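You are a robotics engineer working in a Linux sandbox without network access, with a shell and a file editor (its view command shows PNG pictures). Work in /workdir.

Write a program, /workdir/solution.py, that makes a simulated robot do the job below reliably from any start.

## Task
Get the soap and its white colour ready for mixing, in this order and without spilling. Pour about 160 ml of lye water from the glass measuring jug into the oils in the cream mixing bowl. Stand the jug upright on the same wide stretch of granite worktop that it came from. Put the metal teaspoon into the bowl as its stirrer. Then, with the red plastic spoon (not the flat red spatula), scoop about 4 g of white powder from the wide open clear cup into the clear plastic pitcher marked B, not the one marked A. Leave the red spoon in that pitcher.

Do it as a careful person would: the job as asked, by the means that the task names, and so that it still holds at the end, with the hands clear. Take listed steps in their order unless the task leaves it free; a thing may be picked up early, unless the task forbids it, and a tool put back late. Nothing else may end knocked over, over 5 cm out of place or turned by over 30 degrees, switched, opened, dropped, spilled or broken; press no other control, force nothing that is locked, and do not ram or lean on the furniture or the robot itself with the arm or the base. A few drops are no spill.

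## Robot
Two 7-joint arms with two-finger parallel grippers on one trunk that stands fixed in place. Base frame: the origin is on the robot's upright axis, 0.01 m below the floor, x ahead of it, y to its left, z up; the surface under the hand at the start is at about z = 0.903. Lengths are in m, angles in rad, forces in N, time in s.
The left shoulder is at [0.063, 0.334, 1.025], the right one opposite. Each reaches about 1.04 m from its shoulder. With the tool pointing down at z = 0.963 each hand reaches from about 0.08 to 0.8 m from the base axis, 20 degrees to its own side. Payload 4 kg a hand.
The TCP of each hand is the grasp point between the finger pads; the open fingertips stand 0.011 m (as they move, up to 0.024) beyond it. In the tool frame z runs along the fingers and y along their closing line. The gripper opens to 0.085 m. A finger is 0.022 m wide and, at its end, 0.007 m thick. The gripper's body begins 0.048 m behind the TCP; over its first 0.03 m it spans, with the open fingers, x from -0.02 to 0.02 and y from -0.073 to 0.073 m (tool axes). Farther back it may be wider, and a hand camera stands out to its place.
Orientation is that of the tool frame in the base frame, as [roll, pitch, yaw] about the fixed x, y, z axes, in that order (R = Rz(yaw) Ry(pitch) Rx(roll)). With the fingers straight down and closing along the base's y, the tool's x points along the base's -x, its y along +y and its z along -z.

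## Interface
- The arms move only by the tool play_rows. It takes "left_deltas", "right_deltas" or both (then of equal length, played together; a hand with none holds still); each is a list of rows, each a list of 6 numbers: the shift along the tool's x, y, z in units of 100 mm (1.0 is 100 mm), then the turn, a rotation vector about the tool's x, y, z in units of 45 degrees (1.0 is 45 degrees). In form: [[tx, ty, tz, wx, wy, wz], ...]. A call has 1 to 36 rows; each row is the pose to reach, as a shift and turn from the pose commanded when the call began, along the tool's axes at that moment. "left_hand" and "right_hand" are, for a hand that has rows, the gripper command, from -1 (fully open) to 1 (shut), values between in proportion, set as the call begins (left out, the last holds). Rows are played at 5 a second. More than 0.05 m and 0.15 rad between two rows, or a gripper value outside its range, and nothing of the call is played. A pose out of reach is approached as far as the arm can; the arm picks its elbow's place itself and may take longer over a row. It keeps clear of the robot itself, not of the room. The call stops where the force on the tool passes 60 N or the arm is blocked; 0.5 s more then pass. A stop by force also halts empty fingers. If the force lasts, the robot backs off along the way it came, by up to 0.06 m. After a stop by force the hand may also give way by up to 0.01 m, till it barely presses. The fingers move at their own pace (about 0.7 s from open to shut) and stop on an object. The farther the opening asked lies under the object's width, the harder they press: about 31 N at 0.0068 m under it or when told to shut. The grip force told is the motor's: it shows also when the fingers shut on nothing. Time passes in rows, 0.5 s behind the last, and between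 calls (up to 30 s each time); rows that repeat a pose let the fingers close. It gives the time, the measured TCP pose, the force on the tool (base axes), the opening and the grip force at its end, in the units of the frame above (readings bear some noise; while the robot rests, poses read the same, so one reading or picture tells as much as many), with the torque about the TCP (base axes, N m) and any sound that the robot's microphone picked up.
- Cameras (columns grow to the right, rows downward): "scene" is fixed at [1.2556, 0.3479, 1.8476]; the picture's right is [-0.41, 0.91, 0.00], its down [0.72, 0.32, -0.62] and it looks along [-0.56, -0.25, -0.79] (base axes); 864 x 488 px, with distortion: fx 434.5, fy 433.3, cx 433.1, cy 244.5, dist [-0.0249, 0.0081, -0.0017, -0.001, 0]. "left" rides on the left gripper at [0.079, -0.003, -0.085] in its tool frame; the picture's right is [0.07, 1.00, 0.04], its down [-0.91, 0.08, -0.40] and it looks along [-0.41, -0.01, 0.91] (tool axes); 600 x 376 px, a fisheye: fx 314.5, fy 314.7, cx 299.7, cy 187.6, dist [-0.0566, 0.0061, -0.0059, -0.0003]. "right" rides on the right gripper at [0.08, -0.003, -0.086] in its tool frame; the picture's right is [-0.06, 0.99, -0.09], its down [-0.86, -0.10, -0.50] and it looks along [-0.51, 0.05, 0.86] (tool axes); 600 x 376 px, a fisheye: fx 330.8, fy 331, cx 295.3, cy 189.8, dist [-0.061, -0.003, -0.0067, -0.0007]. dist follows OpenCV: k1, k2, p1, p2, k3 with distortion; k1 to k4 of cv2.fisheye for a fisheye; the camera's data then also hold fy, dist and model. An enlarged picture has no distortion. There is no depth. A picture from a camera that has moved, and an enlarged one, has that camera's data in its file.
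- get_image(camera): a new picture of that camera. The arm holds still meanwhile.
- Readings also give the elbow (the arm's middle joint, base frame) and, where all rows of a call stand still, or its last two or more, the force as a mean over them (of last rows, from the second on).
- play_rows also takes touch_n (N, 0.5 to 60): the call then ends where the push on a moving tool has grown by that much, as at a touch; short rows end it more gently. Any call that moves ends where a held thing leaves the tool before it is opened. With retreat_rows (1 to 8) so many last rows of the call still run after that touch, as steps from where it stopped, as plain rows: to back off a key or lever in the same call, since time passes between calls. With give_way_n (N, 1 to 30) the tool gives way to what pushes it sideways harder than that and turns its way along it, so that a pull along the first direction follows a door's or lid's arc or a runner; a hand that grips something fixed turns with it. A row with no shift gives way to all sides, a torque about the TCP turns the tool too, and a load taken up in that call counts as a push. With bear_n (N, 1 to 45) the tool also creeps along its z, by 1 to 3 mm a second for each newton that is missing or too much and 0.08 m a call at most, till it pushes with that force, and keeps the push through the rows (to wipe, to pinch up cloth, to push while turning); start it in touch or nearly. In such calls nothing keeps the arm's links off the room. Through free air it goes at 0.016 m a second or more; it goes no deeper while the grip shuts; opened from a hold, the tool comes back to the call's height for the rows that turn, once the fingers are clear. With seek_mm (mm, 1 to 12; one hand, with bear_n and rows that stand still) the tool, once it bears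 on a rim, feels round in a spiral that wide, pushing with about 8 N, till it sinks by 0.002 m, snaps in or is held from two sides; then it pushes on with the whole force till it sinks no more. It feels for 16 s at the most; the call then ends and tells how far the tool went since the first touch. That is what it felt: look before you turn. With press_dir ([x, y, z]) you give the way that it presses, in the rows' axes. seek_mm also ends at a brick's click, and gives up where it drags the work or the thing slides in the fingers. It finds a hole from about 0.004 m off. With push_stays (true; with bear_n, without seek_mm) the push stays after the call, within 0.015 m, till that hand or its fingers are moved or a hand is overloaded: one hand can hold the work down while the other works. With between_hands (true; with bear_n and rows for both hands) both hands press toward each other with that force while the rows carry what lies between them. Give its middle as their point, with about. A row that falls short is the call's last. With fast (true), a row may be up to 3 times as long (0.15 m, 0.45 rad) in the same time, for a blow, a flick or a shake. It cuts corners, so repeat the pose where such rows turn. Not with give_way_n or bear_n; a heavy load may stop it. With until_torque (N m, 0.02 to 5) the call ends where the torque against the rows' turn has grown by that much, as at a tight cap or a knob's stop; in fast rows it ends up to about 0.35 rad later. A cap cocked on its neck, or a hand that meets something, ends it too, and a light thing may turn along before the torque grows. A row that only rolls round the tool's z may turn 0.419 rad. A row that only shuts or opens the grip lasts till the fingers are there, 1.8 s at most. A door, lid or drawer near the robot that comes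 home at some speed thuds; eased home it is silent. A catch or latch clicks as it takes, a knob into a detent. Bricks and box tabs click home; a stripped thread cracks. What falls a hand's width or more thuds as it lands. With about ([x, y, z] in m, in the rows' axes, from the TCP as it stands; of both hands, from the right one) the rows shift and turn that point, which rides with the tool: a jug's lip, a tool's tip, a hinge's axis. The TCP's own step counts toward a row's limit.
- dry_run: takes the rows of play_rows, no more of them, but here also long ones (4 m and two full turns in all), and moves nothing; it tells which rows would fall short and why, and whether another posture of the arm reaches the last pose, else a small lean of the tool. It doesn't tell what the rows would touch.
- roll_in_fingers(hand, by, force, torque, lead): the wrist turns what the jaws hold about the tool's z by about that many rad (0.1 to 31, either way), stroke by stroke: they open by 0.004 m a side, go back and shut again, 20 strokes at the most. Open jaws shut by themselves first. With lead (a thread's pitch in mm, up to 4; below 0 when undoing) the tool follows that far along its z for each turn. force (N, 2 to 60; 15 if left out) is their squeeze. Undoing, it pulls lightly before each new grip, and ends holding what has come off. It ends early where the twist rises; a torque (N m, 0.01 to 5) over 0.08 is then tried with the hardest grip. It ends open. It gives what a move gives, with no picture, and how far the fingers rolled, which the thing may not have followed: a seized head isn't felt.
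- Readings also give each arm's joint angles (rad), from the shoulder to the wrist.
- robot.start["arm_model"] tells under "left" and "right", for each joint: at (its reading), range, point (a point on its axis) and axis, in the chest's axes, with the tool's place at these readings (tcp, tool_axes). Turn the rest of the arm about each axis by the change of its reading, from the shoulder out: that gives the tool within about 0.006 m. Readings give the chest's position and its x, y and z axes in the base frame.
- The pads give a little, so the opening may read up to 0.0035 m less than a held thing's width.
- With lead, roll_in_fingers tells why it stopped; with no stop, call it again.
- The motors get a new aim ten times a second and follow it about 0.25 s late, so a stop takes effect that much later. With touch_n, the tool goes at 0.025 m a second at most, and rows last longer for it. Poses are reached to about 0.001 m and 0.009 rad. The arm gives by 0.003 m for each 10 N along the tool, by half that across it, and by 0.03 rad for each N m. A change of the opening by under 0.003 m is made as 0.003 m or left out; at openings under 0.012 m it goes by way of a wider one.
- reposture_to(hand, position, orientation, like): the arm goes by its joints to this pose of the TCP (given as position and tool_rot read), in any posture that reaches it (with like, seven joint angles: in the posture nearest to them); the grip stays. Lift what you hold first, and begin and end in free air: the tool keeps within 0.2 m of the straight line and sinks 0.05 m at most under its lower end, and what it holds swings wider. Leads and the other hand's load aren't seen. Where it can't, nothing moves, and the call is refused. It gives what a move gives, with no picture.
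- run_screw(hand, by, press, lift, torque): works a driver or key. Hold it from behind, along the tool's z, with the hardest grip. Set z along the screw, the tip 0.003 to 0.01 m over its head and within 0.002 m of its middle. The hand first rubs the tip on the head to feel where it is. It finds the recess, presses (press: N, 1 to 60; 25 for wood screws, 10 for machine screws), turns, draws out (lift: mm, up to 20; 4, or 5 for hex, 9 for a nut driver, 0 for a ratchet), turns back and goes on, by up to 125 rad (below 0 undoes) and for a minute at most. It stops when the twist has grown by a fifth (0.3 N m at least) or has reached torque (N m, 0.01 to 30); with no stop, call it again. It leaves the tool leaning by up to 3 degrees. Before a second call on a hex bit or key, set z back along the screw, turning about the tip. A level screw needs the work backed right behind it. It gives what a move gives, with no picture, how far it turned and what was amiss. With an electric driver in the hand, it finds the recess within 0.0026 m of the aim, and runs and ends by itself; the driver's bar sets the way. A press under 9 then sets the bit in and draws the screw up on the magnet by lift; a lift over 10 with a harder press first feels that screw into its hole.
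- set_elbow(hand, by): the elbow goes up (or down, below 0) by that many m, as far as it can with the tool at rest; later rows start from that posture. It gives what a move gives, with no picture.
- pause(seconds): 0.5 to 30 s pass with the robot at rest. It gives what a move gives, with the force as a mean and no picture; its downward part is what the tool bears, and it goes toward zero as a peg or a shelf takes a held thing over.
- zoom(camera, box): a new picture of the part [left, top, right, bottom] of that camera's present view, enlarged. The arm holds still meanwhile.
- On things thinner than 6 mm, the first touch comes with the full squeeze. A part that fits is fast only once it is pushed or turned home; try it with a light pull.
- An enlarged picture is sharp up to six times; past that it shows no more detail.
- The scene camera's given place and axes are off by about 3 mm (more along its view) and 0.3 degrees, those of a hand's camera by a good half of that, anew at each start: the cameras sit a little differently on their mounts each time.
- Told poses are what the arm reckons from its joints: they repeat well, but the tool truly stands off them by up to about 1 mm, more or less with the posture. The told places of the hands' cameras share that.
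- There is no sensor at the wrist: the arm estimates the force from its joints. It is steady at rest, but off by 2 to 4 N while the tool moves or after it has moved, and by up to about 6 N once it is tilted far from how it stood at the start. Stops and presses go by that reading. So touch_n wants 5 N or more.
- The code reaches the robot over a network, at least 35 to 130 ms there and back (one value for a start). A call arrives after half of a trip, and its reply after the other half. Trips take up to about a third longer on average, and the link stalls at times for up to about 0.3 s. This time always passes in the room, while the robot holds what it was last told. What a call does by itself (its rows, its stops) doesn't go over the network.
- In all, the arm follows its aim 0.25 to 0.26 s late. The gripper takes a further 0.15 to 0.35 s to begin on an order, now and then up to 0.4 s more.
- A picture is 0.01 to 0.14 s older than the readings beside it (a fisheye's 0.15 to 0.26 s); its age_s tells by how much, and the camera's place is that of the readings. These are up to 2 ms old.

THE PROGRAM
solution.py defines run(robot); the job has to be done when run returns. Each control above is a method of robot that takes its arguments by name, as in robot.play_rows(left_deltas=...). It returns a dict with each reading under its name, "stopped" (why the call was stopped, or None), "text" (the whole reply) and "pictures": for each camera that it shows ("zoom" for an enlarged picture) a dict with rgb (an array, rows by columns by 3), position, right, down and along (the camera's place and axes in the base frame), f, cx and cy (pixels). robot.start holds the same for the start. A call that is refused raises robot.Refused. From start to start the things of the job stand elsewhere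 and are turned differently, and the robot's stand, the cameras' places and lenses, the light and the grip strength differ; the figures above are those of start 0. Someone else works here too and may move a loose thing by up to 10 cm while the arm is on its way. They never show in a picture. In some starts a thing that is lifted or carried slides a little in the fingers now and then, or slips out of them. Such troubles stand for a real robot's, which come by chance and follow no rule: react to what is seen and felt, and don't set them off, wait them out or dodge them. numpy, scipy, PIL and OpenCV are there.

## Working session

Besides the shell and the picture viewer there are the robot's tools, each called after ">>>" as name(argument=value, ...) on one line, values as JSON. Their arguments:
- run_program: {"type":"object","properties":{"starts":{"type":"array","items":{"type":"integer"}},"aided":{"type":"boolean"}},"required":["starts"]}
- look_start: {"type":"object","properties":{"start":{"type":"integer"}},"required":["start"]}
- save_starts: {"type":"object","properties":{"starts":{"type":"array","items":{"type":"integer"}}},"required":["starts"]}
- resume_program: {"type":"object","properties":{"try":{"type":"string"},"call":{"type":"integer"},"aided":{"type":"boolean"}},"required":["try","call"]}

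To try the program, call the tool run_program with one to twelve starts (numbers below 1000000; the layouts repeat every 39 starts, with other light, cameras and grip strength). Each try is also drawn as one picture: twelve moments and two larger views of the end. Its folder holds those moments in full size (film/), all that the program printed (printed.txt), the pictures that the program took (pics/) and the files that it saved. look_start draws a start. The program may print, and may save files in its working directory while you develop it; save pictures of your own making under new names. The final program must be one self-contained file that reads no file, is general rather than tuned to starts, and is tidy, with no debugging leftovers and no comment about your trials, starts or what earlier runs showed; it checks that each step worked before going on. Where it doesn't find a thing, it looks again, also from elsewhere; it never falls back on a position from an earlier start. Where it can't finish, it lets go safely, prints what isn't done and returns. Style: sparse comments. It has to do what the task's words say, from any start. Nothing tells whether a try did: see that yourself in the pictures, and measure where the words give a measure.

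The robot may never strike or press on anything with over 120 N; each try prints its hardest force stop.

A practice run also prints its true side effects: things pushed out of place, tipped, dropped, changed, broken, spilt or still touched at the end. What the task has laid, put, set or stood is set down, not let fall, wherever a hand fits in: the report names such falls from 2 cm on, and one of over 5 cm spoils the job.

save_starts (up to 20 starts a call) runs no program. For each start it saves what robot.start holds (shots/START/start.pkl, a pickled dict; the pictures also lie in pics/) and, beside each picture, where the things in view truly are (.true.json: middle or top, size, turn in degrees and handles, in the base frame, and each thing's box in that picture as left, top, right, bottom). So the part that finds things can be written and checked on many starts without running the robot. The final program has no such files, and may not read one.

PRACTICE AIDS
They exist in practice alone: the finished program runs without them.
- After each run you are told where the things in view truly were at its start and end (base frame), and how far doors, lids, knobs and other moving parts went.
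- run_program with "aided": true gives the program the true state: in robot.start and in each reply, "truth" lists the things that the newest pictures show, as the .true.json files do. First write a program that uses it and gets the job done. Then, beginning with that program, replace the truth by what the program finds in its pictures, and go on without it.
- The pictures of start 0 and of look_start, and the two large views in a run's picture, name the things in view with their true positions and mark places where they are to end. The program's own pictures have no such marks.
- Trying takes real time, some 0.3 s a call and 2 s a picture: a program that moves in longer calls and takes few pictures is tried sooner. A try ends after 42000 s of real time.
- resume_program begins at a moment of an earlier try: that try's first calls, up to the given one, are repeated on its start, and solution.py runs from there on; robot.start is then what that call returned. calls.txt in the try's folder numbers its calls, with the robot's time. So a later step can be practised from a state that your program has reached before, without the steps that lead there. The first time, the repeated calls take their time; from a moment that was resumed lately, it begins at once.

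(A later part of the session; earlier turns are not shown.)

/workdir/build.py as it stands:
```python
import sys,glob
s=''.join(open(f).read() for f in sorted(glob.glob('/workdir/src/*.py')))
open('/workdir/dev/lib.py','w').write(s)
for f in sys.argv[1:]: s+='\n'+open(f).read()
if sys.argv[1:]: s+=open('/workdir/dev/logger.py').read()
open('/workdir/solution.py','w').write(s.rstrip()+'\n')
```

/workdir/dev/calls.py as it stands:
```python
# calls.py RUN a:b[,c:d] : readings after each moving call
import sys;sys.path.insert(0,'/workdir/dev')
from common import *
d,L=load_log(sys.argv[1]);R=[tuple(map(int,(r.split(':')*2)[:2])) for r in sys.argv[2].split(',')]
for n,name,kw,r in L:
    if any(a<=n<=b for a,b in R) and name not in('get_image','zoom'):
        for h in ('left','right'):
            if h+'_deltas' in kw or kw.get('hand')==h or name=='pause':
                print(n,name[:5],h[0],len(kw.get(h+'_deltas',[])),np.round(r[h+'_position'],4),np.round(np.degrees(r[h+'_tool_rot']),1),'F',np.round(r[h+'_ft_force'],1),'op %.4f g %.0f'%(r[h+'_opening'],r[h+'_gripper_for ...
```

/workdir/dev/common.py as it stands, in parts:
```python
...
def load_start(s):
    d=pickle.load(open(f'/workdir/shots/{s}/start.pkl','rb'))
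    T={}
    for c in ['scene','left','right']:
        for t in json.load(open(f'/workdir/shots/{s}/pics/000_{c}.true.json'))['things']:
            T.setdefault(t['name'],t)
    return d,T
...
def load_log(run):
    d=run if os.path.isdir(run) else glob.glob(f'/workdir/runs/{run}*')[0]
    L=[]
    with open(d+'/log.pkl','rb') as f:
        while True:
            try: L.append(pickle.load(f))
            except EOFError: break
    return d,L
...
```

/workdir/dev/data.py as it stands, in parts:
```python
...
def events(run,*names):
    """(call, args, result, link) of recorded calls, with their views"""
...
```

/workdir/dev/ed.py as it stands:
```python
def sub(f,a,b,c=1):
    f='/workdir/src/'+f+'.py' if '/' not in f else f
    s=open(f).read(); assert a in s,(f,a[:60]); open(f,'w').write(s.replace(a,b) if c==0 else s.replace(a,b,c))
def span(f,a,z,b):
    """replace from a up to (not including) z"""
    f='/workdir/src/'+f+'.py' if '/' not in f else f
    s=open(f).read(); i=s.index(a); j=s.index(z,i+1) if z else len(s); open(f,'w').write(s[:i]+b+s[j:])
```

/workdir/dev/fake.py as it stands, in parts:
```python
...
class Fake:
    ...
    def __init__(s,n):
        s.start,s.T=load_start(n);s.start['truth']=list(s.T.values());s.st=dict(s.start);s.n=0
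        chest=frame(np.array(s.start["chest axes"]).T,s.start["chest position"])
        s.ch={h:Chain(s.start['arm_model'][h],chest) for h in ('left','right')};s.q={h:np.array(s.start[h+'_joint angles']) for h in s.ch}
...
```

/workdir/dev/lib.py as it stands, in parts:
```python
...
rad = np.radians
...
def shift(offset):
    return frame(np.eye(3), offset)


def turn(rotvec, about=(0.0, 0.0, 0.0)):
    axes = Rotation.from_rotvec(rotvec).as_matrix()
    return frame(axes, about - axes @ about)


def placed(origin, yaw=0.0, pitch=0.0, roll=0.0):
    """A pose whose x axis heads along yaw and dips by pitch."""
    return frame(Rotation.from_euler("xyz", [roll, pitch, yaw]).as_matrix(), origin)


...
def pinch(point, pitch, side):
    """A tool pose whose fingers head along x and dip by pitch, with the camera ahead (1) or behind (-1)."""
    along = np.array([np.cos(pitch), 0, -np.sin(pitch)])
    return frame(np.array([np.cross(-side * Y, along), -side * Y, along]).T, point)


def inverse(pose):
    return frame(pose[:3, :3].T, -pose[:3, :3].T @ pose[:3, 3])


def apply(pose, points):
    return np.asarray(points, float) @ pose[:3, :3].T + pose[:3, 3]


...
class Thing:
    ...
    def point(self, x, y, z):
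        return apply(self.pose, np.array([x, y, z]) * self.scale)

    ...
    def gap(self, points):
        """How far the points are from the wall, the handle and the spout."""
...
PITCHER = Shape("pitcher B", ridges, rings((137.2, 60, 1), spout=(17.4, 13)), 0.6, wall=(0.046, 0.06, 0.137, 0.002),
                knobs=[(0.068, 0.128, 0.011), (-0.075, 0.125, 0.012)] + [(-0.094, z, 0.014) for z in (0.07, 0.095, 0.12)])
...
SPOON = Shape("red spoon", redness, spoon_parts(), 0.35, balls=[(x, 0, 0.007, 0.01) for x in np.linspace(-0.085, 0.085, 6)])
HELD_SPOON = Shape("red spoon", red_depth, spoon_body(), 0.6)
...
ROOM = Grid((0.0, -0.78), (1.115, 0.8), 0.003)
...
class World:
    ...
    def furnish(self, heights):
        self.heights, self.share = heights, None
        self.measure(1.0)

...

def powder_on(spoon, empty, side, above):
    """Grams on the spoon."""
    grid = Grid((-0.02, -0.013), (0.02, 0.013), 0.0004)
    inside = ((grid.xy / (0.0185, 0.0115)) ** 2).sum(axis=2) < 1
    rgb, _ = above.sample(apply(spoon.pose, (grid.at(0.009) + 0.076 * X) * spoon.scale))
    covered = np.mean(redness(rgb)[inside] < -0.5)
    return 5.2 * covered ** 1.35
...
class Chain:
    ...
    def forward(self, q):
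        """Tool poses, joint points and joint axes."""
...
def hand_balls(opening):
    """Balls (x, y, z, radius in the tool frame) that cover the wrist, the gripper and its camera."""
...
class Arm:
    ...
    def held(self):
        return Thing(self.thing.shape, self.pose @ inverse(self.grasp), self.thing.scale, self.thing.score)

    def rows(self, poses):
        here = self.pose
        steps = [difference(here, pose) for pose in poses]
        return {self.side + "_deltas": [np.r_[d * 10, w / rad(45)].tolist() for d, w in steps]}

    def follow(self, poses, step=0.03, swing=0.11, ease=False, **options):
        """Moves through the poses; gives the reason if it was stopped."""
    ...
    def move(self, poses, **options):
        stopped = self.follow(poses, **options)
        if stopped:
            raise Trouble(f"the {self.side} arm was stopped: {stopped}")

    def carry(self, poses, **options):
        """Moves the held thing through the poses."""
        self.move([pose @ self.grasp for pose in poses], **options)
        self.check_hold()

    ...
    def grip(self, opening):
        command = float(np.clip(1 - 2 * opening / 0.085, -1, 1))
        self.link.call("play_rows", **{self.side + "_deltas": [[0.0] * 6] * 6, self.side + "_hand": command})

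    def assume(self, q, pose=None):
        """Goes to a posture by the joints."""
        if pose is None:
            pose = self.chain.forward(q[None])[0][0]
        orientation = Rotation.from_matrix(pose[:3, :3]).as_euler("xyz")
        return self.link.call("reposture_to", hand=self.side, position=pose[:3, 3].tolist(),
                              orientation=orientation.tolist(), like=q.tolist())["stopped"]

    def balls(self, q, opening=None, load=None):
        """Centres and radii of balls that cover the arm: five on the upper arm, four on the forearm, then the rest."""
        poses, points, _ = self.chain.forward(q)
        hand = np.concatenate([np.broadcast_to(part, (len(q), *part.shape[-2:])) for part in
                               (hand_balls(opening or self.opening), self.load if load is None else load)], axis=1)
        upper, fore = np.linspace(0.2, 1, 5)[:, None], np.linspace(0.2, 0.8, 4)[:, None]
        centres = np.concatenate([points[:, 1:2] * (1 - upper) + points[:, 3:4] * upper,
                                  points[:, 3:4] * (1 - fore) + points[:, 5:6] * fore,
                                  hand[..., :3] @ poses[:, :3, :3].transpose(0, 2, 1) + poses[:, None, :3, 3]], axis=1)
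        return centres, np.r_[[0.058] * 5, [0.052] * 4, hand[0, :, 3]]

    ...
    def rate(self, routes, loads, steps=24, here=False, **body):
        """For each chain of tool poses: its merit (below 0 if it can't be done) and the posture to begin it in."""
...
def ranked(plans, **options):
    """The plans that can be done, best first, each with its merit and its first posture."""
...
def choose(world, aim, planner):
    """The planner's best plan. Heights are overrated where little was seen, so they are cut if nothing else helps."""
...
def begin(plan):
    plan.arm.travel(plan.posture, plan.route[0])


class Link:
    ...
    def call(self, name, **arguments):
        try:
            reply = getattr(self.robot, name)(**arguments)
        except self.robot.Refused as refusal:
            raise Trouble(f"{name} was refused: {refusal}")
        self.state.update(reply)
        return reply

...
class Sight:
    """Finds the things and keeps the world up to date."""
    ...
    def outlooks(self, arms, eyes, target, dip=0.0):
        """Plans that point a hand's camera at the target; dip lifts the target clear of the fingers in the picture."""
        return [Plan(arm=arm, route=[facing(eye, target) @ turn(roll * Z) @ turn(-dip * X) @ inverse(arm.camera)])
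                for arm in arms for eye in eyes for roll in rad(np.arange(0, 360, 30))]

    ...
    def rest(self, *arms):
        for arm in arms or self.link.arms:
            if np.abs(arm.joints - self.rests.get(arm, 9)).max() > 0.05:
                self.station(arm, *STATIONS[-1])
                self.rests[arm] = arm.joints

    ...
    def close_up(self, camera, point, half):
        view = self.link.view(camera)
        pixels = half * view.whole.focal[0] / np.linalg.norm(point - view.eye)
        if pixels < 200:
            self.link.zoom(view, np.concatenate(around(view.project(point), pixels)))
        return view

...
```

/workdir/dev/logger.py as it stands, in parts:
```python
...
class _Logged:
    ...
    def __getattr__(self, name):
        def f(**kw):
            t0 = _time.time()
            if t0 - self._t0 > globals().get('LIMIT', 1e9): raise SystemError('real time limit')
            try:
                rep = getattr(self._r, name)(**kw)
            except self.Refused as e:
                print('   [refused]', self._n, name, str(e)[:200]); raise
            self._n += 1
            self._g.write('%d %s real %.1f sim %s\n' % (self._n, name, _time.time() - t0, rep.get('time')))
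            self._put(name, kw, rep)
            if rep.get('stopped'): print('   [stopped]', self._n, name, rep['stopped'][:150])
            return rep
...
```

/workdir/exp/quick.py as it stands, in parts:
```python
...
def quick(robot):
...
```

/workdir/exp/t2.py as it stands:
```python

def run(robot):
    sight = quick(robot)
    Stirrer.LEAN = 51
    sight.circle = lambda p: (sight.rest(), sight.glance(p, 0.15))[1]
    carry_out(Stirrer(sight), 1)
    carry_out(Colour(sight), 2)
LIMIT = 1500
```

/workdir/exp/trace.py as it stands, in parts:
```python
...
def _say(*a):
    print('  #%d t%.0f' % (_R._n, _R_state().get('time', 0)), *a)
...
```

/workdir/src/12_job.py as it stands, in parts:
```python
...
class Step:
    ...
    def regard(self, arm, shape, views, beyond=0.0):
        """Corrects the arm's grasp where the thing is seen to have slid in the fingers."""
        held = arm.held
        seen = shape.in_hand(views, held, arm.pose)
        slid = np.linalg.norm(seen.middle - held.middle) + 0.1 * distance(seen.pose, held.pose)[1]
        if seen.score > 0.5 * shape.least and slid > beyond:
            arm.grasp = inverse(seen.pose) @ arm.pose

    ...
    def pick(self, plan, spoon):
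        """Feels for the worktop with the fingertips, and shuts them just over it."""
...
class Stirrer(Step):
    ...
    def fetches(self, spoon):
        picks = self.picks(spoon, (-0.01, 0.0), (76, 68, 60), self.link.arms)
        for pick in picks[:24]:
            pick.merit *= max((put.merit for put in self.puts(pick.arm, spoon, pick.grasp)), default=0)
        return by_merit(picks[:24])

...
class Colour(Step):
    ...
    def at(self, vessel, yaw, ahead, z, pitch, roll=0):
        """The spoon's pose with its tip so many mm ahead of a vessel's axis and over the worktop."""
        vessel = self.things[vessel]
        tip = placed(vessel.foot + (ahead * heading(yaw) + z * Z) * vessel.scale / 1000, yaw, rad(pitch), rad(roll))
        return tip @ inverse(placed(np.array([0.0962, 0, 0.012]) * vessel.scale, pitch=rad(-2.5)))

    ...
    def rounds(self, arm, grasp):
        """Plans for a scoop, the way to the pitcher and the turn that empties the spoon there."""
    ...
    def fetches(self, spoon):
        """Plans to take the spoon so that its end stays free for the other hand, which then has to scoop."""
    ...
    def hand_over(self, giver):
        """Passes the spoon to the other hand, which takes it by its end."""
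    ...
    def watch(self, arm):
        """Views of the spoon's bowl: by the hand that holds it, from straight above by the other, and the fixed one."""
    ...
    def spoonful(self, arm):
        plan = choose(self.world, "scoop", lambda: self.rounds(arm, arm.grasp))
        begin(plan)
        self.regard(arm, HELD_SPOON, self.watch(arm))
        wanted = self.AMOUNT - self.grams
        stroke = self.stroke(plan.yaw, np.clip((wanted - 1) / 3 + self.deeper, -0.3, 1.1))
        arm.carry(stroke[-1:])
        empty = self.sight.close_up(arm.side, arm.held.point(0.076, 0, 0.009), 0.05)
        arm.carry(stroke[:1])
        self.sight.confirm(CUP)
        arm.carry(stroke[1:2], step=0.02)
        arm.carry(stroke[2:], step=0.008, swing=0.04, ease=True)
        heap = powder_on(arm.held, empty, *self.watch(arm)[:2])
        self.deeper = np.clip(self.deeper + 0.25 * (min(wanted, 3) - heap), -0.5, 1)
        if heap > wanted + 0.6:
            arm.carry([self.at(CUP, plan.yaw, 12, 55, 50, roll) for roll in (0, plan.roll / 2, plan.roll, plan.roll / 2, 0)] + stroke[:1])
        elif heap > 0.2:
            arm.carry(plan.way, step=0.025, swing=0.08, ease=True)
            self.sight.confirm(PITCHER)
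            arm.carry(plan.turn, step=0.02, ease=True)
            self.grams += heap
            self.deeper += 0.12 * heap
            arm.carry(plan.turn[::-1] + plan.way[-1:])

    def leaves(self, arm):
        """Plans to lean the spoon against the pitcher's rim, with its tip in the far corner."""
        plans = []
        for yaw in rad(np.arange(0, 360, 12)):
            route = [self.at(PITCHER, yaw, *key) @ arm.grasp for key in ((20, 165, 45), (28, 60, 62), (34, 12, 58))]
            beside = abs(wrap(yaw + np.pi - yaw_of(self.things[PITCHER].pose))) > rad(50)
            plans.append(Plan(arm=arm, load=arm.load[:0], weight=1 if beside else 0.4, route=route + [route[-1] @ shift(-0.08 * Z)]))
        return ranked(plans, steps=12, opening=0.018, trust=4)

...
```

View /workdir/v/a.png

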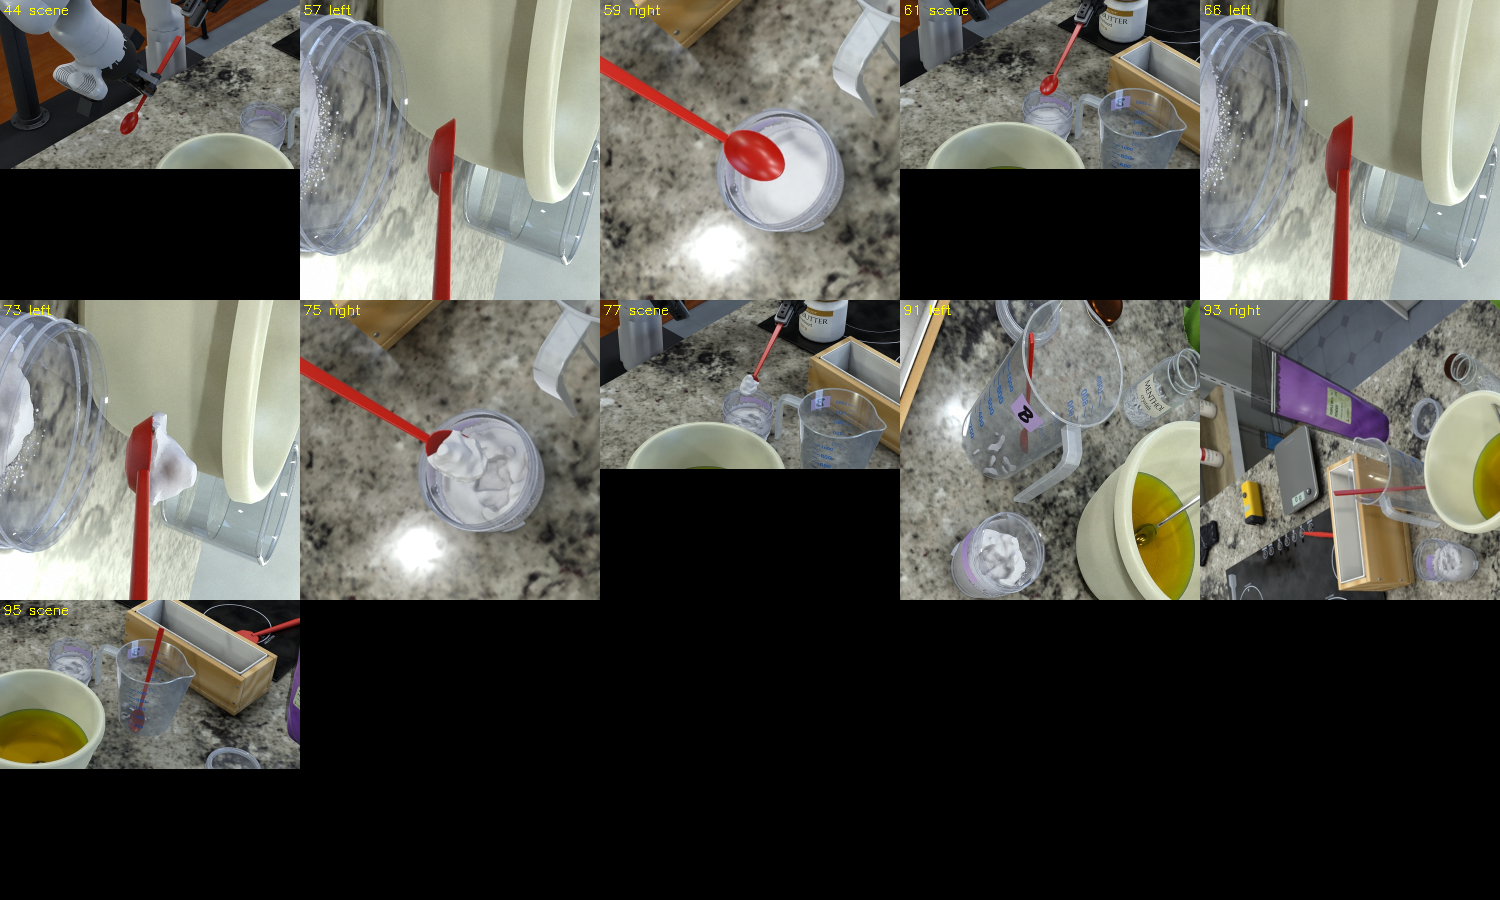

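```bash
cd /workdir
export OPENBLAS_NUM_THREADS=1; cat > /tmp/t.py <<'EOF'
import sys;sys.path.insert(0,'/workdir/dev')
from data import *
for n,a,r,link in events('025_start1017','in_hand'): grasp=inverse(r.pose)@a[3];print(n,grasp[:3,3])
link.at(93) if 0 else None
S=Sight(link);W=link.world;arm=link.right;arm.thing=W.things[SPOON];arm.grasp=grasp;st=Colour(S)
for far in (0.78,2):
    H=np.zeros(ROOM.shape,np.float32);H[ROOM.xy[...,0]>far]=0.2;W.furnish(H);print([(round(p.merit,2)) for p in st.leaves(arm)])
B=hand_balls(0.018)
for yaw in range(-90,91,30):
    tool=st.at(PITCHER,rad(yaw),34,12,58)@grasp;g=W.things[PITCHER].gap(apply(tool,B[:,:3]))-B[:,3];o=[]
    for key in ((20, 165, 45), (28, 60, 62), (34, 12, 58)):
        o.append(arm.rate([[st.at(PITCHER,rad(yaw),*key)@grasp]],np.zeros((1,0,4)),opening=0.018,trust=4)[0][0])
    print(yaw,g.min().round(4),np.round(o,2))
EOF
python3 /tmp/t.py
```

```text
43 [ 0.0047 -0.0007  0.0305]
60 [-0.0868  0.0039  0.0023]
86 [-0.0861  0.0039  0.0026]
[]
[]
-90 0.0038 [-1. -1. -1.]
-60 0.0038 [-1. -1. -1.]
-30 0.0022 [-1. -1. -1.]
0 0.0038 [-1. -1. -1.]
30 0.0038 [ 0.89 -1.    0.53]
60 0.0038 [ 0.92 -1.    0.56]
90 0.0038 [-1. -1. -1.]
```

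```bash
cd /workdir && cat exp/e9.py; grep -n "def " exp/util.py; tail -1 runs/021_start65/times.txt; cat runs/021_start65/printed.txt | tail -2
```

```text
LIMIT=2500
def run(robot):
    link=Link(robot);L,R=Arm(link,'left'),Arm(link,'right');T=truth(link)
    N='plastic spoon'
    sc=View(robot.start['pictures']['scene'])
    C=true_pose(link,'clear powder cup');c=C[:3,3];P=true_pose(link,'plastic pitcher',0.0115)
    S=true_pose(link,N);S[2,3]=c[2]
    gp=pinch([-0.098,0,0.108],rad(35),1)
    K=placed([0.85,0.755,c[2]+0.0195],rad(40))
    def read(): zoom_at(link,'scene',sc,[0.76,0.75,c[2]+0.02],0.05)
    go(L,P@gp@shift(-0.08*Z));L.grip(0.045);L.follow([P@gp],step=0.015);L.grip(0)
    L.follow([shift(0.16*Z)@P@gp,shift(0.17*Z)@between(P@gp,K@gp,0.5),shift(0.1*Z)@K@gp,shift(0.02*Z)@K@gp],step=0.03,ease=True);L.follow([K@gp],step=0.006)
    L.grip(0.045);L.follow([K@gp@shift(-0.08*Z),shift(0.1*Z)@K@gp@shift(-0.2*Z)]);read()
    look(R,c+[0.001,0,0.33],c+0.04*Z,0.06)
    look(R,c+[0.05,-0.25,0.28],c+0.04*Z,0.06,rolls=[0,np.pi])
    g0=pinch([0,0,0.0242],rad(90),-1)
    go(R,shift(0.08*Z)@S@g0);R.grip(0.03);R.follow([S@g0],step=0.01,ease=True);R.grip(0)
    H=placed([0.36,-0.16,c[2]+0.2],rad(-90),rad(15))
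    R.follow([shift(0.2*Z)@S@g0,H@g0],ease=True);assert R.opening>0.004
    gh=pinch([-0.088,0,0.002],rad(-2.5),1)@turn(Z*rad(-90))
    g=pinch([-0.1845,0,-0.002],0,1)@turn(Z*rad(-90))
    def at(o,yaw,x,z,pitch,roll=0): return placed(o+x*heading(yaw)/1000+z*Z/1000,yaw,rad(pitch),rad(roll))@g
    go(L,H@gh@shift(-0.06*Z));L.grip(0.03);L.follow([H@gh],step=0.015,ease=True);L.grip(0);R.grip(0.03);R.follow([H@g0@shift(-0.05*Z)]);R.grip(0.085)
    L.follow([H@gh@shift(-0.3*Z)])
    rv=look(R,c+[0.17,-0.18,0.29],c+0.1*Z,0.1,rolls=[0,np.pi])
    def snap(half=0.04):
        b=apply(L.pose@inverse(g),[-0.018,0,0.004]);zoom_at(link,'left',link.picture('left'),b,half)
        b=apply(at(c,y,20,100,20)@inverse(g),[-0.018,0,0.004])
        zoom_at(link,'right',rv,b,half);zoom_at(link,'scene',sc,b,half)
    y=rad(-95);p=K[:3,3];yp=rad(35)
    L.follow([at(c,y,20,160,25)]);q0=L.joints
    for n,(dz,dx,dy) in enumerate([(0,0,0),(-3,-5,14),(-6,-5,-14),(-9,-20,0),(-9,-25,8)]):
        o=c+dy/1000*heading(y+np.pi/2);back=abs(dy)*0.4
        if n==0: L.follow([at(c,y,20,100,20)],step=0.02,ease=True);snap()
        L.follow([at(c,y,0,100,40),at(o,y,0+dx*0.5,45,62-dx*0.3)],step=0.02)
        L.follow([at(o,y,*w) for w in [(15+dx,16+dz,62-dx*0.3),(22+dx*0.3-back,18+dz,56),(26-back,26+dz,50),(27-back,40,39),(27-back,62,25)]]+[at(c,y,20,100,20)],step=0.008,swing=0.04,ease=True);snap()
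        print(n,'inhand',apply(g@inverse(L.pose),truth(link)[N]['centre']),truth(link)['clear powder cup']['centre'],L.force)
        way=[at(c,y,20,190,25),at(np.array([0.58,0.05,c[2]]),rad(-60),0,210,25),at(np.array([0.8,0.35,c[2]]),rad(-5),0,250,25),at(p,yp,20,170,25),at(p,yp,25,110,35)]
        L.follow(way,step=0.03,swing=0.1,ease=True)
        zoom_at(link,'left',link.picture('left'),apply(L.pose@inverse(g),[-0.018,0,0.004]),0.04)
        L.follow([at(p,yp,25,110,35,-120),way[-1]],swing=0.13);read()
        L.follow(way[::-1],step=0.04,swing=0.13);L.assume(q0)
    print('ok')
1:def zoom_at(link, cam, view, point, half):
7:def best_posture(arm,poses,extra=None):
15:def look(arm,eye,target,half,rolls=None):
27:def truth(link):
30:def true_pose(link,name,dx=0):
34:def pinch(point,pitch,side):
38:def go(arm,pose):
40:def show(link,arm,name,tag=''):
43:def plan(arm,routes,here=False,count=40):
105 reposture_to real 1.4 sim 232.9
real 452 s | ok
```

```bash
cd /workdir && PYTHONPATH=dev python3 - <<'EOF'
from ed import *
sub('12_job','((20, 165, 45), (28, 60, 62), (34, 12, 58))]','((15, 165, 30), (25, 105, 38), (31, 55, 50), (35, 12, 58))]')
EOF
cat > exp/cal.py <<'EOF'

LIMIT = 3000
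def run(robot):
    sight = quick(robot); link = sight.link; W = sight.world; L, R = link.arms; st = Colour(sight)
    H = W.heights.copy(); H[ROOM.xy[..., 0] > 0.78] = 0; W.furnish(H)
    P = W.things[PITCHER].pose; gp = pinch([-0.098, 0, 0.108], rad(35), 1)
    K = placed([0.85, 0.755, W.top + 0.0195], rad(40))
    def read(): _say('read', sight.close_up('scene', np.array([0.76, 0.75, W.top + 0.02]), 0.05).n)
    route = [P @ gp @ shift(-0.08 * Z), P @ gp, shift(0.16 * Z) @ P @ gp, shift(0.15 * Z) @ K @ gp, shift(0.02 * Z) @ K @ gp]
    L.grip(0.045); begin(ranked([Plan(arm=L, route=route)], skip=(PITCHER,), trust=4)[0])
    L.move([P @ gp], step=0.015); L.grip(0); L.move(route[2:], ease=True); L.follow([K @ gp], step=0.006)
    L.grip(0.045); L.move([K @ gp @ shift(-0.08 * Z), shift(0.1 * Z) @ K @ gp @ shift(-0.2 * Z)]); read()
    W.things[PITCHER].pose = K
    sight.rest()
    spoon = W.things[SPOON]
    st.fetch = choose(W, 'take', lambda: st.fetches(spoon)); st.pick(st.fetch.pick, spoon); st.hand_over(st.holder)
    arm = st.holder; sight.rest(arm.other)
    rng = np.random.default_rng(int(W.top * 1e5)); total = 0
    for k in range(9):
        plan = choose(W, 'scoop', lambda: st.rounds(arm, arm.grasp)); begin(plan)
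        empty = st.watch(arm); st.regard(arm, HELD_SPOON, empty)
        depth = min(1.1, rng.uniform(-0.1, 0.9) + 0.035 * total); _say('depth %.2f' % depth)
        stroke = st.stroke(plan.yaw, depth)
        arm.carry(stroke[:2], step=0.02); arm.carry(stroke[2:], step=0.008, swing=0.04, ease=True)
        full = st.watch(arm); total += powder_on(arm.held, empty, full)
        arm.carry(plan.way, step=0.025, swing=0.08, ease=True)
        sight.close_up(arm.side, arm.held.point(0.076, 0, 0.009), 0.05)
        arm.carry(plan.turn, step=0.02, ease=True); arm.carry(plan.turn[::-1] + plan.way[-1:]); read()
        if k < 2:
            sight.rest(); t = K[:3, 3]
            for p in ranked(sight.outlooks([L], [t + [-0.04, -0.02, 0.4]], t, 0.15))[:1]:
                begin(p); _say('bottom', sight.close_up('left', t, 0.07).n)
    print('ok')
EOF
PYTHONPATH=dev python3 - <<'EOF'
from ed import *
sub('09_amounts','def powder_on(spoon, empty, side, above):','def powder_on(spoon, empty, full):')
sub('09_amounts','rgb, _ = above.sample','rgb, _ = full[1].sample')
sub('12_job','''        self.regard(arm, HELD_SPOON, self.watch(arm))
''','''        empty = self.watch(arm)
        self.regard(arm, HELD_SPOON, empty)
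''')
sub('12_job','''        arm.carry(stroke[-1:])
        empty = self.sight.close_up(arm.side, arm.held.point(0.076, 0, 0.009), 0.05)
''','')
sub('12_job','powder_on(arm.held, empty, *self.watch(arm)[:2])','powder_on(arm.held, empty, self.watch(arm))')
EOF
python3 build.py exp/trace.py exp/quick.py exp/cal.py; export OPENBLAS_NUM_THREADS=1; cd /tmp/f && timeout 500 python3 /workdir/dev/fake.py 26; cut -c1-140 out.txt | head -20
```

```text
real 11 s | ok
  #15 t0 read 14
  #17 t0 choose take: merit 0.29 share 1.0  (1.7s)
  #25 t0 take right opening 0.0050 z 0.0190 (0.0s)
  #26 t0 choose offer the red spoon: merit 0.91 share 1.0 right (0.1s)
  #28 t0 choose take over the red spoon: merit 0.56 share 1.0 left (0.0s)
  #34 t0 in_hand red spoon score 0.01 d [0. 0. 0.] mm w [-0.  0.  0.] deg (0.1s)
  #36 t0 take left opening 0.0050 z 0.2245 (0.0s)
  #41 t0 choose scoop: merit 0.48 share 1.0 left (0.6s)
  #44 t0 choose look at the red spoon: merit 0.97 share 1.0 right (0.0s)
  #54 t0 in_hand red spoon score 0.02 d [ 0. -0.  0.] mm w [ 0. -0.  0.] deg (0.1s)
  #54 t0 depth 0.41
  #56 t0 choose look at the red spoon: merit 0.97 share 1.0 right (0.0s)
  #66 t0 powder_on 5.20 (0.0s)
  #73 t0 read 72
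  #75 t0 choose scoop: merit 0.47 share 1.0 left (0.6s)
  #77 t0 choose look at the red spoon: merit 0.97 share 1.0 right (0.0s)
  #87 t0 in_hand red spoon score 0.02 d [ 0. -0.  0.] mm w [ 0. -0.  0.] deg (0.1s)
  #87 t0 depth 0.17
  #89 t0 choose look at the red spoon: merit 0.97 share 1.0 right (0.0s)
  #99 t0 powder_on 5.20 (0.0s)
```

>>> run_program(starts=[1001,3926], aided=true)

```text
start 1001: the program ran to its end; ended at 18 s after 5 calls; force stops 0; side effects: none; picture: runs/026_start1001/film.png
truly, at the start (base frame, m): glass measuring jug middle [0.287, -0.375, 0.939], turned 73.0 degrees; mixing bowl middle [0.553, -0.001, 0.947], turned -176.0 degrees; teaspoon middle [0.282, 0.191, 0.894], turned -49.0 degrees; plastic spoon middle [0.237, -0.217, 0.889], turned 8.0 degrees; clear powder cup middle [0.364, 0.048, 0.925], turned 16.0 degrees; plastic pitcher middle [0.513, 0.215, 0.955], turned -73.0 degrees; tub lid middle [0.541, -0.271, 0.993], turned -122.0 degrees; shea butter tub middle [0.541, -0.271, 0.942], turned -122.0 degrees; blue mica pouch middle [0.7, 0.2, 0.987], turned -75.0 degrees; wooden soap mould middle [0.573, 0.404, 0.931], turned -175.0 degrees
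truly, at the end (base frame, m): glass measuring jug middle [0.287, -0.375, 0.939], turned 73.0 degrees; mixing bowl middle [0.553, -0.001, 0.947], turned -176.0 degrees; teaspoon middle [0.282, 0.191, 0.894], turned -49.0 degrees; plastic spoon middle [0.237, -0.217, 0.889], turned 8.0 degrees; clear powder cup middle [0.364, 0.048, 0.925], turned 16.0 degrees; plastic pitcher middle [0.513, 0.215, 0.955], turned -73.0 degrees; tub lid middle [0.541, -0.271, 0.993], turned -122.0 degrees
real 17 s | IndexError: list index out of range

start 3926: the program ran to its end; ended at 195 s after 105 calls; force stops 0; side effects: pitcher was pushed out of place; spoon is still touched; picture: runs/026_start3926/film.png
truly, at the start (base frame, m): glass measuring jug middle [0.287, -0.375, 0.939], turned 73.0 degrees; mixing bowl middle [0.553, -0.001, 0.947], turned -176.0 degrees; teaspoon middle [0.282, 0.191, 0.894], turned -49.0 degrees; plastic spoon middle [0.237, -0.217, 0.889], turned 8.0 degrees; clear powder cup middle [0.364, 0.048, 0.925], turned 16.0 degrees; plastic pitcher middle [0.513, 0.215, 0.955], turned -73.0 degrees; tub lid middle [0.541, -0.271, 0.993], turned -122.0 degrees; shea butter tub middle [0.541, -0.271, 0.942], turned -122.0 degrees
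truly, at the end (base frame, m): glass measuring jug middle [0.287, -0.375, 0.939], turned 73.0 degrees; mixing bowl middle [0.553, -0.001, 0.947], turned -176.0 degrees; teaspoon middle [0.282, 0.191, 0.894], turned -49.0 degrees; plastic spoon middle [0.804, 0.705, 1.113], turned 45.0 degrees; clear powder cup middle [0.364, 0.048, 0.925], turned 16.0 degrees; plastic pitcher middle [0.842, 0.748, 0.973], turned 40.0 degrees; kitchen scale tare button middle [0.751, 0.692, 0.905], slid to -0.0 (shut 0.0, open 0.002); kitchen scale middle [0.83, 0.752, 0.896], turned -86.0 degrees; hob power key middle [0.665, 0.735, 0.892], slid to -0.0 (shut 0.0, open 0.001); front right zone key middle [0.661, 0.779, 0.892], slid to -0.0 (shut 0.0, open 0.001); back right zone key middle [0.659, 0.817, 0.892], slid to -0.0 (shut 0.0, open 0.001); front left zone key middle [0.656, 0.856, 0.892], slid to -0.0 (shut 0.0, open 0.001); back left zone key middle [0.653, 0.895, 0.892], slid to -0.0 (shut 0.0, open 0.001); silicone spatula middle [0.524, 0.654, 0.897], turned -156.0 degrees; wooden soap mould middle [0.573, 0.404, 0.931], turned -175.0 degrees; clear cup lid middle [0.8, 0.344, 0.893], turned 144.0 degrees
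truly, parts that move: hob power key slides from 0 (shut) to 1 (open) mm: -0 at the start, -0 to -0 on the way, -0 at the end; washing-up liquid pump slides from 0 (shut) to 13 (open) mm: -0 at the start, -0 to -0 on the way, -0 at the end; kitchen scale tare button slides from 0 (shut) to 2 (open) mm: -0 at the start, -0 to -0 on the way, -0 at the end; front right zone key slides from 0 (shut) to 1 (open) mm: -0 at the start, -0 to -0 on the way, -0 at the end; back right zone key slides from 0 (shut) to 1 (open) mm: -0 at the start, -0 to -0 on the way, -0 at the end; front left zone key slides from 0 (shut) to 1 (open) mm: -0 at the start, -0 to -0 on the way, -0 at the end; back left zone key slides from 0 (shut) to 1 (open) mm: -0 at the start, -0 to -0 on the way, -0 at the end; hob minus key slides from 0 (shut) to 1 (open) mm: -0 at the start, -0 to -0 on the way, -0 at the end
real 330 s | <run_path>.Trouble: reposture_to was refused: it found no way there; nothing moved
```

```bash
cd /workdir && tail -3 runs/026_start1001/out.txt | cut -c1-150;  grep -v "changed by as much" runs/026_start3926/out.txt | cut -c1-130 | grep -v '\^\|^  File' | tail -22; python3 dev/calls.py 026_start3926 95:105; python3 - <<'EOF'
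import sys;sys.path.insert(0,'/workdir/dev')
from common import *
d,L=load_log('026_start3926');print(L[103][3]['left_joint angles'],L[103][3]['left_elbow'])
import glob
for f in glob.glob('/workdir/runs/*/out.txt'):
    for l in open(f):
        if 'refused]' in l: print(f.split('/')[-2],l[:110].strip())
EOF
```

```text
    L.grip(0.045); begin(ranked([Plan(arm=L, route=route)], skip=(PITCHER,), trust=4)[0])
                         ~~~~~~~~~~~~~~~~~~~~~~~~~~~~~~~~~~~~~~~~~~~~~~~~~~~~~~~~~~~~^^^
IndexError: list index out of range
  #104 t195 read 103
   [refused] 104 reposture_to it found no way there; nothing moved
Traceback (most recent call last):
Refused: it found no way there; nothing moved

During handling of the above exception, another exception occurred:

Traceback (most recent call last):
<run_path>.Trouble: reposture_to was refused: it found no way there; nothing moved
95 repos r 0 [ 0.3187 -0.2564  1.2668] [-159.9  -22.5    1.4] F [-0.1 -1.5  0.5] op 0.0851 g 0  
96 repos r 0 [ 0.2387 -0.3792  1.2827] [-159.7  -21.1  -18.4] F [-0.3 -1.5  0. ] op 0.0851 g 0  
97 play_ l 20 [0.462  0.4422 1.1603] [115.9  -0.1  59.6] F [ 1.6 -1.3 -2. ] op 0.0039 g 66  
98 play_ l 20 [0.7551 0.6475 1.1592] [121.1   0.3 137.7] F [ 0.7 -1.1 -1.1] op 0.0039 g 66  
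101 play_ l 24 [0.7667 0.6648 1.1276] [-146.6  -42.9    5.1] F [ 0.1 -0.7 -0.2] op 0.0039 g 66  
102 play_ l 21 [0.7546 0.6487 1.1594] [120.9  -0.4 137.7] F [ 0.7 -1.1 -0.2] op 0.0039 g 66  Traceback (most recent call last):
  File "<stdin>", line 3, in <module>
KeyError: 'left_joint angles'
```

```bash
cd /workdir && PYTHONPATH=dev python3 - <<'EOF'
from ed import *
from common import *
d,L=load_log('026_start3926');print(L[102][3]['left_joint angles'],L[102][3]['left_elbow'],L[3][3]['left_joint angles'])
span('10_arm','    def assume(self','    def balls(self','''    def assume(self, q, pose=None):
        """Goes to a nearby posture by the joints or, where the robot refuses that, by rows."""
        line = self.chain.forward(np.linspace(self.joints, q, 8))[0]
        pose = line[-1] if pose is None else pose
        orientation = Rotation.from_matrix(pose[:3, :3]).as_euler("xyz")
        try:
            return self.link.call("reposture_to", hand=self.side, position=pose[:3, 3].tolist(),
                                  orientation=orientation.tolist(), like=q.tolist())["stopped"]
        except Trouble:
            return self.follow([*line[1:-1], pose])

''')
sub('/workdir/exp/cal.py',"    L.grip(0.045); begin(ranked([Plan(arm=L, route=route)], skip=(PITCHER,), trust=4)[0])","    W.furnish(H * 0.5); L.grip(0.045); begin(ranked([Plan(arm=L, route=route)], skip=(PITCHER,), trust=4)[0]); W.furnish(H)")
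sub('/workdir/dev/logger.py',"name, str(e)[:200])","name, str(e)[:200], np.round(kw.get('like', 0), 2))")
EOF
python3 build.py exp/trace.py exp/quick.py exp/cal.py
```

```text
Traceback (most recent call last):
  File "<stdin>", line 2, in <module>
  File "/workdir/dev/common.py", line 2, in <module>
    import numpy as np, cv2
ModuleNotFoundError: No module named 'cv2'
```

>>> run_program(starts=[1001,3926], aided=true)

```text
start 1001: the program ran to its end; ended at 18 s after 5 calls; force stops 0; side effects: none; picture: runs/027_start1001/film.png
truly, at the start (base frame, m): glass measuring jug middle [0.287, -0.375, 0.939], turned 73.0 degrees; mixing bowl middle [0.553, -0.001, 0.947], turned -176.0 degrees; teaspoon middle [0.282, 0.191, 0.894], turned -49.0 degrees; plastic spoon middle [0.237, -0.217, 0.889], turned 8.0 degrees; clear powder cup middle [0.364, 0.048, 0.925], turned 16.0 degrees; plastic pitcher middle [0.513, 0.215, 0.955], turned -73.0 degrees; tub lid middle [0.541, -0.271, 0.993], turned -122.0 degrees; shea butter tub middle [0.541, -0.271, 0.942], turned -122.0 degrees; blue mica pouch middle [0.7, 0.2, 0.987], turned -75.0 degrees; wooden soap mould middle [0.573, 0.404, 0.931], turned -175.0 degrees
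truly, at the end (base frame, m): glass measuring jug middle [0.287, -0.375, 0.939], turned 73.0 degrees; mixing bowl middle [0.553, -0.001, 0.947], turned -176.0 degrees; teaspoon middle [0.282, 0.191, 0.894], turned -49.0 degrees; plastic spoon middle [0.237, -0.217, 0.889], turned 8.0 degrees; clear powder cup middle [0.364, 0.048, 0.925], turned 16.0 degrees; plastic pitcher middle [0.513, 0.215, 0.955], turned -73.0 degrees; tub lid middle [0.541, -0.271, 0.993], turned -122.0 degrees
real 18 s | IndexError: list index out of range

start 3926: the program ran to its end; ended at 196 s after 105 calls; force stops 0; side effects: pitcher was pushed out of place; spoon is still touched; picture: runs/027_start3926/film.png
truly, at the start (base frame, m): glass measuring jug middle [0.287, -0.375, 0.939], turned 73.0 degrees; mixing bowl middle [0.553, -0.001, 0.947], turned -176.0 degrees; teaspoon middle [0.282, 0.191, 0.894], turned -49.0 degrees; plastic spoon middle [0.237, -0.217, 0.889], turned 8.0 degrees; clear powder cup middle [0.364, 0.048, 0.925], turned 16.0 degrees; plastic pitcher middle [0.513, 0.215, 0.955], turned -73.0 degrees; tub lid middle [0.541, -0.271, 0.993], turned -122.0 degrees; shea butter tub middle [0.541, -0.271, 0.942], turned -122.0 degrees
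truly, at the end (base frame, m): glass measuring jug middle [0.287, -0.375, 0.939], turned 73.0 degrees; mixing bowl middle [0.553, -0.001, 0.947], turned -176.0 degrees; teaspoon middle [0.282, 0.191, 0.894], turned -49.0 degrees; plastic spoon middle [0.804, 0.703, 1.114], turned 46.0 degrees; clear powder cup middle [0.364, 0.048, 0.925], turned 16.0 degrees; plastic pitcher middle [0.841, 0.747, 0.973], turned 41.0 degrees; kitchen scale tare button middle [0.751, 0.692, 0.905], slid to -0.0 (shut 0.0, open 0.002); kitchen scale middle [0.83, 0.752, 0.896], turned -86.0 degrees; hob power key middle [0.665, 0.735, 0.892], slid to -0.0 (shut 0.0, open 0.001); front right zone key middle [0.661, 0.779, 0.892], slid to -0.0 (shut 0.0, open 0.001); back right zone key middle [0.659, 0.817, 0.892], slid to -0.0 (shut 0.0, open 0.001); front left zone key middle [0.656, 0.856, 0.892], slid to -0.0 (shut 0.0, open 0.001); back left zone key middle [0.653, 0.895, 0.892], slid to -0.0 (shut 0.0, open 0.001); silicone spatula middle [0.524, 0.654, 0.897], turned -156.0 degrees; wooden soap mould middle [0.573, 0.404, 0.931], turned -175.0 degrees; clear cup lid middle [0.8, 0.344, 0.893], turned 144.0 degrees
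truly, parts that move: hob power key slides from 0 (shut) to 1 (open) mm: -0 at the start, -0 to -0 on the way, -0 at the end; washing-up liquid pump slides from 0 (shut) to 13 (open) mm: -0 at the start, -0 to -0 on the way, -0 at the end; kitchen scale tare button slides from 0 (shut) to 2 (open) mm: -0 at the start, -0 to -0 on the way, -0 at the end; front right zone key slides from 0 (shut) to 1 (open) mm: -0 at the start, -0 to -0 on the way, -0 at the end; back right zone key slides from 0 (shut) to 1 (open) mm: -0 at the start, -0 to -0 on the way, -0 at the end; front left zone key slides from 0 (shut) to 1 (open) mm: -0 at the start, -0 to -0 on the way, -0 at the end; back left zone key slides from 0 (shut) to 1 (open) mm: -0 at the start, -0 to -0 on the way, -0 at the end; hob minus key slides from 0 (shut) to 1 (open) mm: -0 at the start, -0 to -0 on the way, -0 at the end
real 358 s | <run_path>.Trouble: reposture_to was refused: it found no way there; nothing moved
```

```bash
cd /workdir && PYTHONPATH=dev:$PYTHONPATH python3 - <<'EOF'
from ed import *
from common import *
d,L=load_log('026_start3926');print(L[102][3]['left_joint angles'],L[102][3]['left_elbow'])
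span('10_arm','    def assume(self','    def balls(self','''    def assume(self, q, pose=None):
        """Goes to a nearby posture by the joints or, where the robot refuses that, by rows."""
        line = self.chain.forward(np.linspace(self.joints, q, 8))[0]
        pose = line[-1] if pose is None else pose
        orientation = Rotation.from_matrix(pose[:3, :3]).as_euler("xyz")
        try:
            return self.link.call("reposture_to", hand=self.side, position=pose[:3, 3].tolist(),
                                  orientation=orientation.tolist(), like=q.tolist())["stopped"]
        except Trouble:
            return self.follow([*line[1:-1], pose])

''')
sub('/workdir/exp/cal.py',"    L.grip(0.045); begin(ranked([Plan(arm=L, route=route)], skip=(PITCHER,), trust=4)[0])","    W.furnish(H * 0.5); L.grip(0.045); begin(ranked([Plan(arm=L, route=route)], skip=(PITCHER,), trust=4)[0]); W.furnish(H)")
sub('/workdir/exp/cal.py',"0.85, 0.755, W.top","0.84, 0.75, W.top")
sub('/workdir/exp/cal.py',"shift(0.15 * Z) @ K @ gp","shift([-0.05, -0.15, 0.15]) @ K @ gp, shift(0.07 * Z) @ K @ gp")
sub('/workdir/dev/logger.py',"name, str(e)[:200])","name, str(e)[:200], np.round(kw.get('like', 0), 2))")
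sub('/workdir/dev/fake.py',"s.start,s.T=load_start(n);s.start['truth']=list(s.T.values());s.st","s.start,s.T=load_start(n%39);s.start['truth']=list(s.T.values())\n        for d in glob.glob('/workdir/runs/*_start%d'%n)[:n>38]: s.start.update({k:v for k,v in load_log(d)[1][0][3].items() if k not in('pictures','truth')})\n        s.st")
EOF
python3 build.py exp/trace.py exp/quick.py exp/cal.py; export OPENBLAS_NUM_THREADS=1; cd /tmp/f && timeout 500 python3 /workdir/dev/fake.py 1001
```

```text
[-0.34, 0.569, -0.195, 1.211, -2.066, -0.716, 0.351] [0.2711, 0.4102, 1.3799]
real 13 s | ok
```

>>> run_program(starts=[1001,3926], aided=true)

```text
start 1001: the program ran to its end; ended at 536 s after 306 calls; force stops 0; side effects: pitcher was pushed out of place; spoon is still touched; picture: runs/028_start1001/film.png
truly, at the start (base frame, m): glass measuring jug middle [0.287, -0.375, 0.939], turned 73.0 degrees; mixing bowl middle [0.553, -0.001, 0.947], turned -176.0 degrees; teaspoon middle [0.282, 0.191, 0.894], turned -49.0 degrees; plastic spoon middle [0.237, -0.217, 0.889], turned 8.0 degrees; clear powder cup middle [0.364, 0.048, 0.925], turned 16.0 degrees; plastic pitcher middle [0.513, 0.215, 0.955], turned -73.0 degrees; tub lid middle [0.541, -0.271, 0.993], turned -122.0 degrees; shea butter tub middle [0.541, -0.271, 0.942], turned -122.0 degrees; blue mica pouch middle [0.7, 0.2, 0.987], turned -75.0 degrees; wooden soap mould middle [0.573, 0.404, 0.931], turned -175.0 degrees
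truly, at the end (base frame, m): glass measuring jug middle [0.287, -0.375, 0.939], turned 73.0 degrees; mixing bowl middle [0.553, -0.001, 0.947], turned -176.0 degrees; teaspoon middle [0.282, 0.191, 0.894], turned -49.0 degrees; plastic spoon middle [0.771, 0.749, 1.116], turned 0.0 degrees; clear powder cup middle [0.364, 0.048, 0.925], turned 16.0 degrees; plastic pitcher middle [0.831, 0.742, 0.973], turned 39.0 degrees; kitchen scale tare button middle [0.751, 0.692, 0.905], slid to -0.0 (shut 0.0, open 0.002); hob power key middle [0.665, 0.735, 0.892], slid to -0.0 (shut 0.0, open 0.001); front right zone key middle [0.661, 0.779, 0.892], slid to -0.0 (shut 0.0, open 0.001); back right zone key middle [0.659, 0.817, 0.892], slid to -0.0 (shut 0.0, open 0.001); front left zone key middle [0.656, 0.856, 0.892], slid to -0.0 (shut 0.0, open 0.001); kitchen scale middle [0.83, 0.752, 0.896], turned -86.0 degrees; back left zone key middle [0.653, 0.895, 0.892], slid to -0.0 (shut 0.0, open 0.001); hob minus key middle [0.649, 0.944, 0.892], slid to -0.0 (shut 0.0, open 0.001); plastic pitcher middle [0.403, 0.771, 0.96], turned -141.0 degrees; silicone spatula middle [0.524, 0.654, 0.897], turned -156.0 degrees
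truly, parts that move: hob power key slides from 0 (shut) to 1 (open) mm: -0 at the start, -0 to -0 on the way, -0 at the end; washing-up liquid pump slides from 0 (shut) to 13 (open) mm: -0 at the start, -0 to -0 on the way, -0 at the end; kitchen scale tare button slides from 0 (shut) to 2 (open) mm: -0 at the start, -0 to -0 on the way, -0 at the end; front right zone key slides from 0 (shut) to 1 (open) mm: -0 at the start, -0 to -0 on the way, -0 at the end; back right zone key slides from 0 (shut) to 1 (open) mm: -0 at the start, -0 to -0 on the way, -0 at the end; front left zone key slides from 0 (shut) to 1 (open) mm: -0 at the start, -0 to -0 on the way, -0 at the end; back left zone key slides from 0 (shut) to 1 (open) mm: -0 at the start, -0 to -0 on the way, -0 at the end; hob minus key slides from 0 (shut) to 1 (open) mm: -0 at the start, -0 to -0 on the way, -0 at the end
real 995 s | ok

start 3926: the program ran to its end; ended at 599 s after 352 calls; force stops 0; side effects: pitcher was pushed out of place; spoon is still touched; picture: runs/028_start3926/film.png
truly, at the start (base frame, m): glass measuring jug middle [0.287, -0.375, 0.939], turned 73.0 degrees; mixing bowl middle [0.553, -0.001, 0.947], turned -176.0 degrees; teaspoon middle [0.282, 0.191, 0.894], turned -49.0 degrees; plastic spoon middle [0.237, -0.217, 0.889], turned 8.0 degrees; clear powder cup middle [0.364, 0.048, 0.925], turned 16.0 degrees; plastic pitcher middle [0.513, 0.215, 0.955], turned -73.0 degrees; tub lid middle [0.541, -0.271, 0.993], turned -122.0 degrees; shea butter tub middle [0.541, -0.271, 0.942], turned -122.0 degrees
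truly, at the end (base frame, m): glass measuring jug middle [0.287, -0.375, 0.939], turned 73.0 degrees; mixing bowl middle [0.553, -0.001, 0.947], turned -176.0 degrees; teaspoon middle [0.282, 0.191, 0.894], turned -49.0 degrees; plastic spoon middle [0.794, 0.699, 1.114], turned 45.0 degrees; clear powder cup middle [0.364, 0.047, 0.925], turned 16.0 degrees; plastic pitcher middle [0.831, 0.742, 0.973], turned 40.0 degrees; kitchen scale tare button middle [0.751, 0.692, 0.905], slid to -0.0 (shut 0.0, open 0.002); hob power key middle [0.665, 0.735, 0.892], slid to -0.0 (shut 0.0, open 0.001); kitchen scale middle [0.83, 0.752, 0.896], turned -86.0 degrees; front right zone key middle [0.661, 0.779, 0.892], slid to -0.0 (shut 0.0, open 0.001); back right zone key middle [0.659, 0.817, 0.892], slid to -0.0 (shut 0.0, open 0.001); front left zone key middle [0.656, 0.856, 0.892], slid to -0.0 (shut 0.0, open 0.001); silicone spatula middle [0.524, 0.654, 0.897], turned -156.0 degrees; back left zone key middle [0.653, 0.895, 0.892], slid to -0.0 (shut 0.0, open 0.001); wooden soap mould middle [0.573, 0.404, 0.931], turned -175.0 degrees; clear cup lid middle [0.8, 0.344, 0.893], turned 144.0 degrees
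truly, parts that move: hob power key slides from 0 (shut) to 1 (open) mm: -0 at the start, -0 to -0 on the way, -0 at the end; washing-up liquid pump slides from 0 (shut) to 13 (open) mm: -0 at the start, -0 to -0 on the way, -0 at the end; kitchen scale tare button slides from 0 (shut) to 2 (open) mm: -0 at the start, -0 to -0 on the way, -0 at the end; front right zone key slides from 0 (shut) to 1 (open) mm: -0 at the start, -0 to -0 on the way, -0 at the end; back right zone key slides from 0 (shut) to 1 (open) mm: -0 at the start, -0 to -0 on the way, -0 at the end; front left zone key slides from 0 (shut) to 1 (open) mm: -0 at the start, -0 to -0 on the way, -0 at the end; back left zone key slides from 0 (shut) to 1 (open) mm: -0 at the start, -0 to -0 on the way, -0 at the end; hob minus key slides from 0 (shut) to 1 (open) mm: -0 at the start, -0 to -0 on the way, -0 at the end
real 1115 s | ok
```

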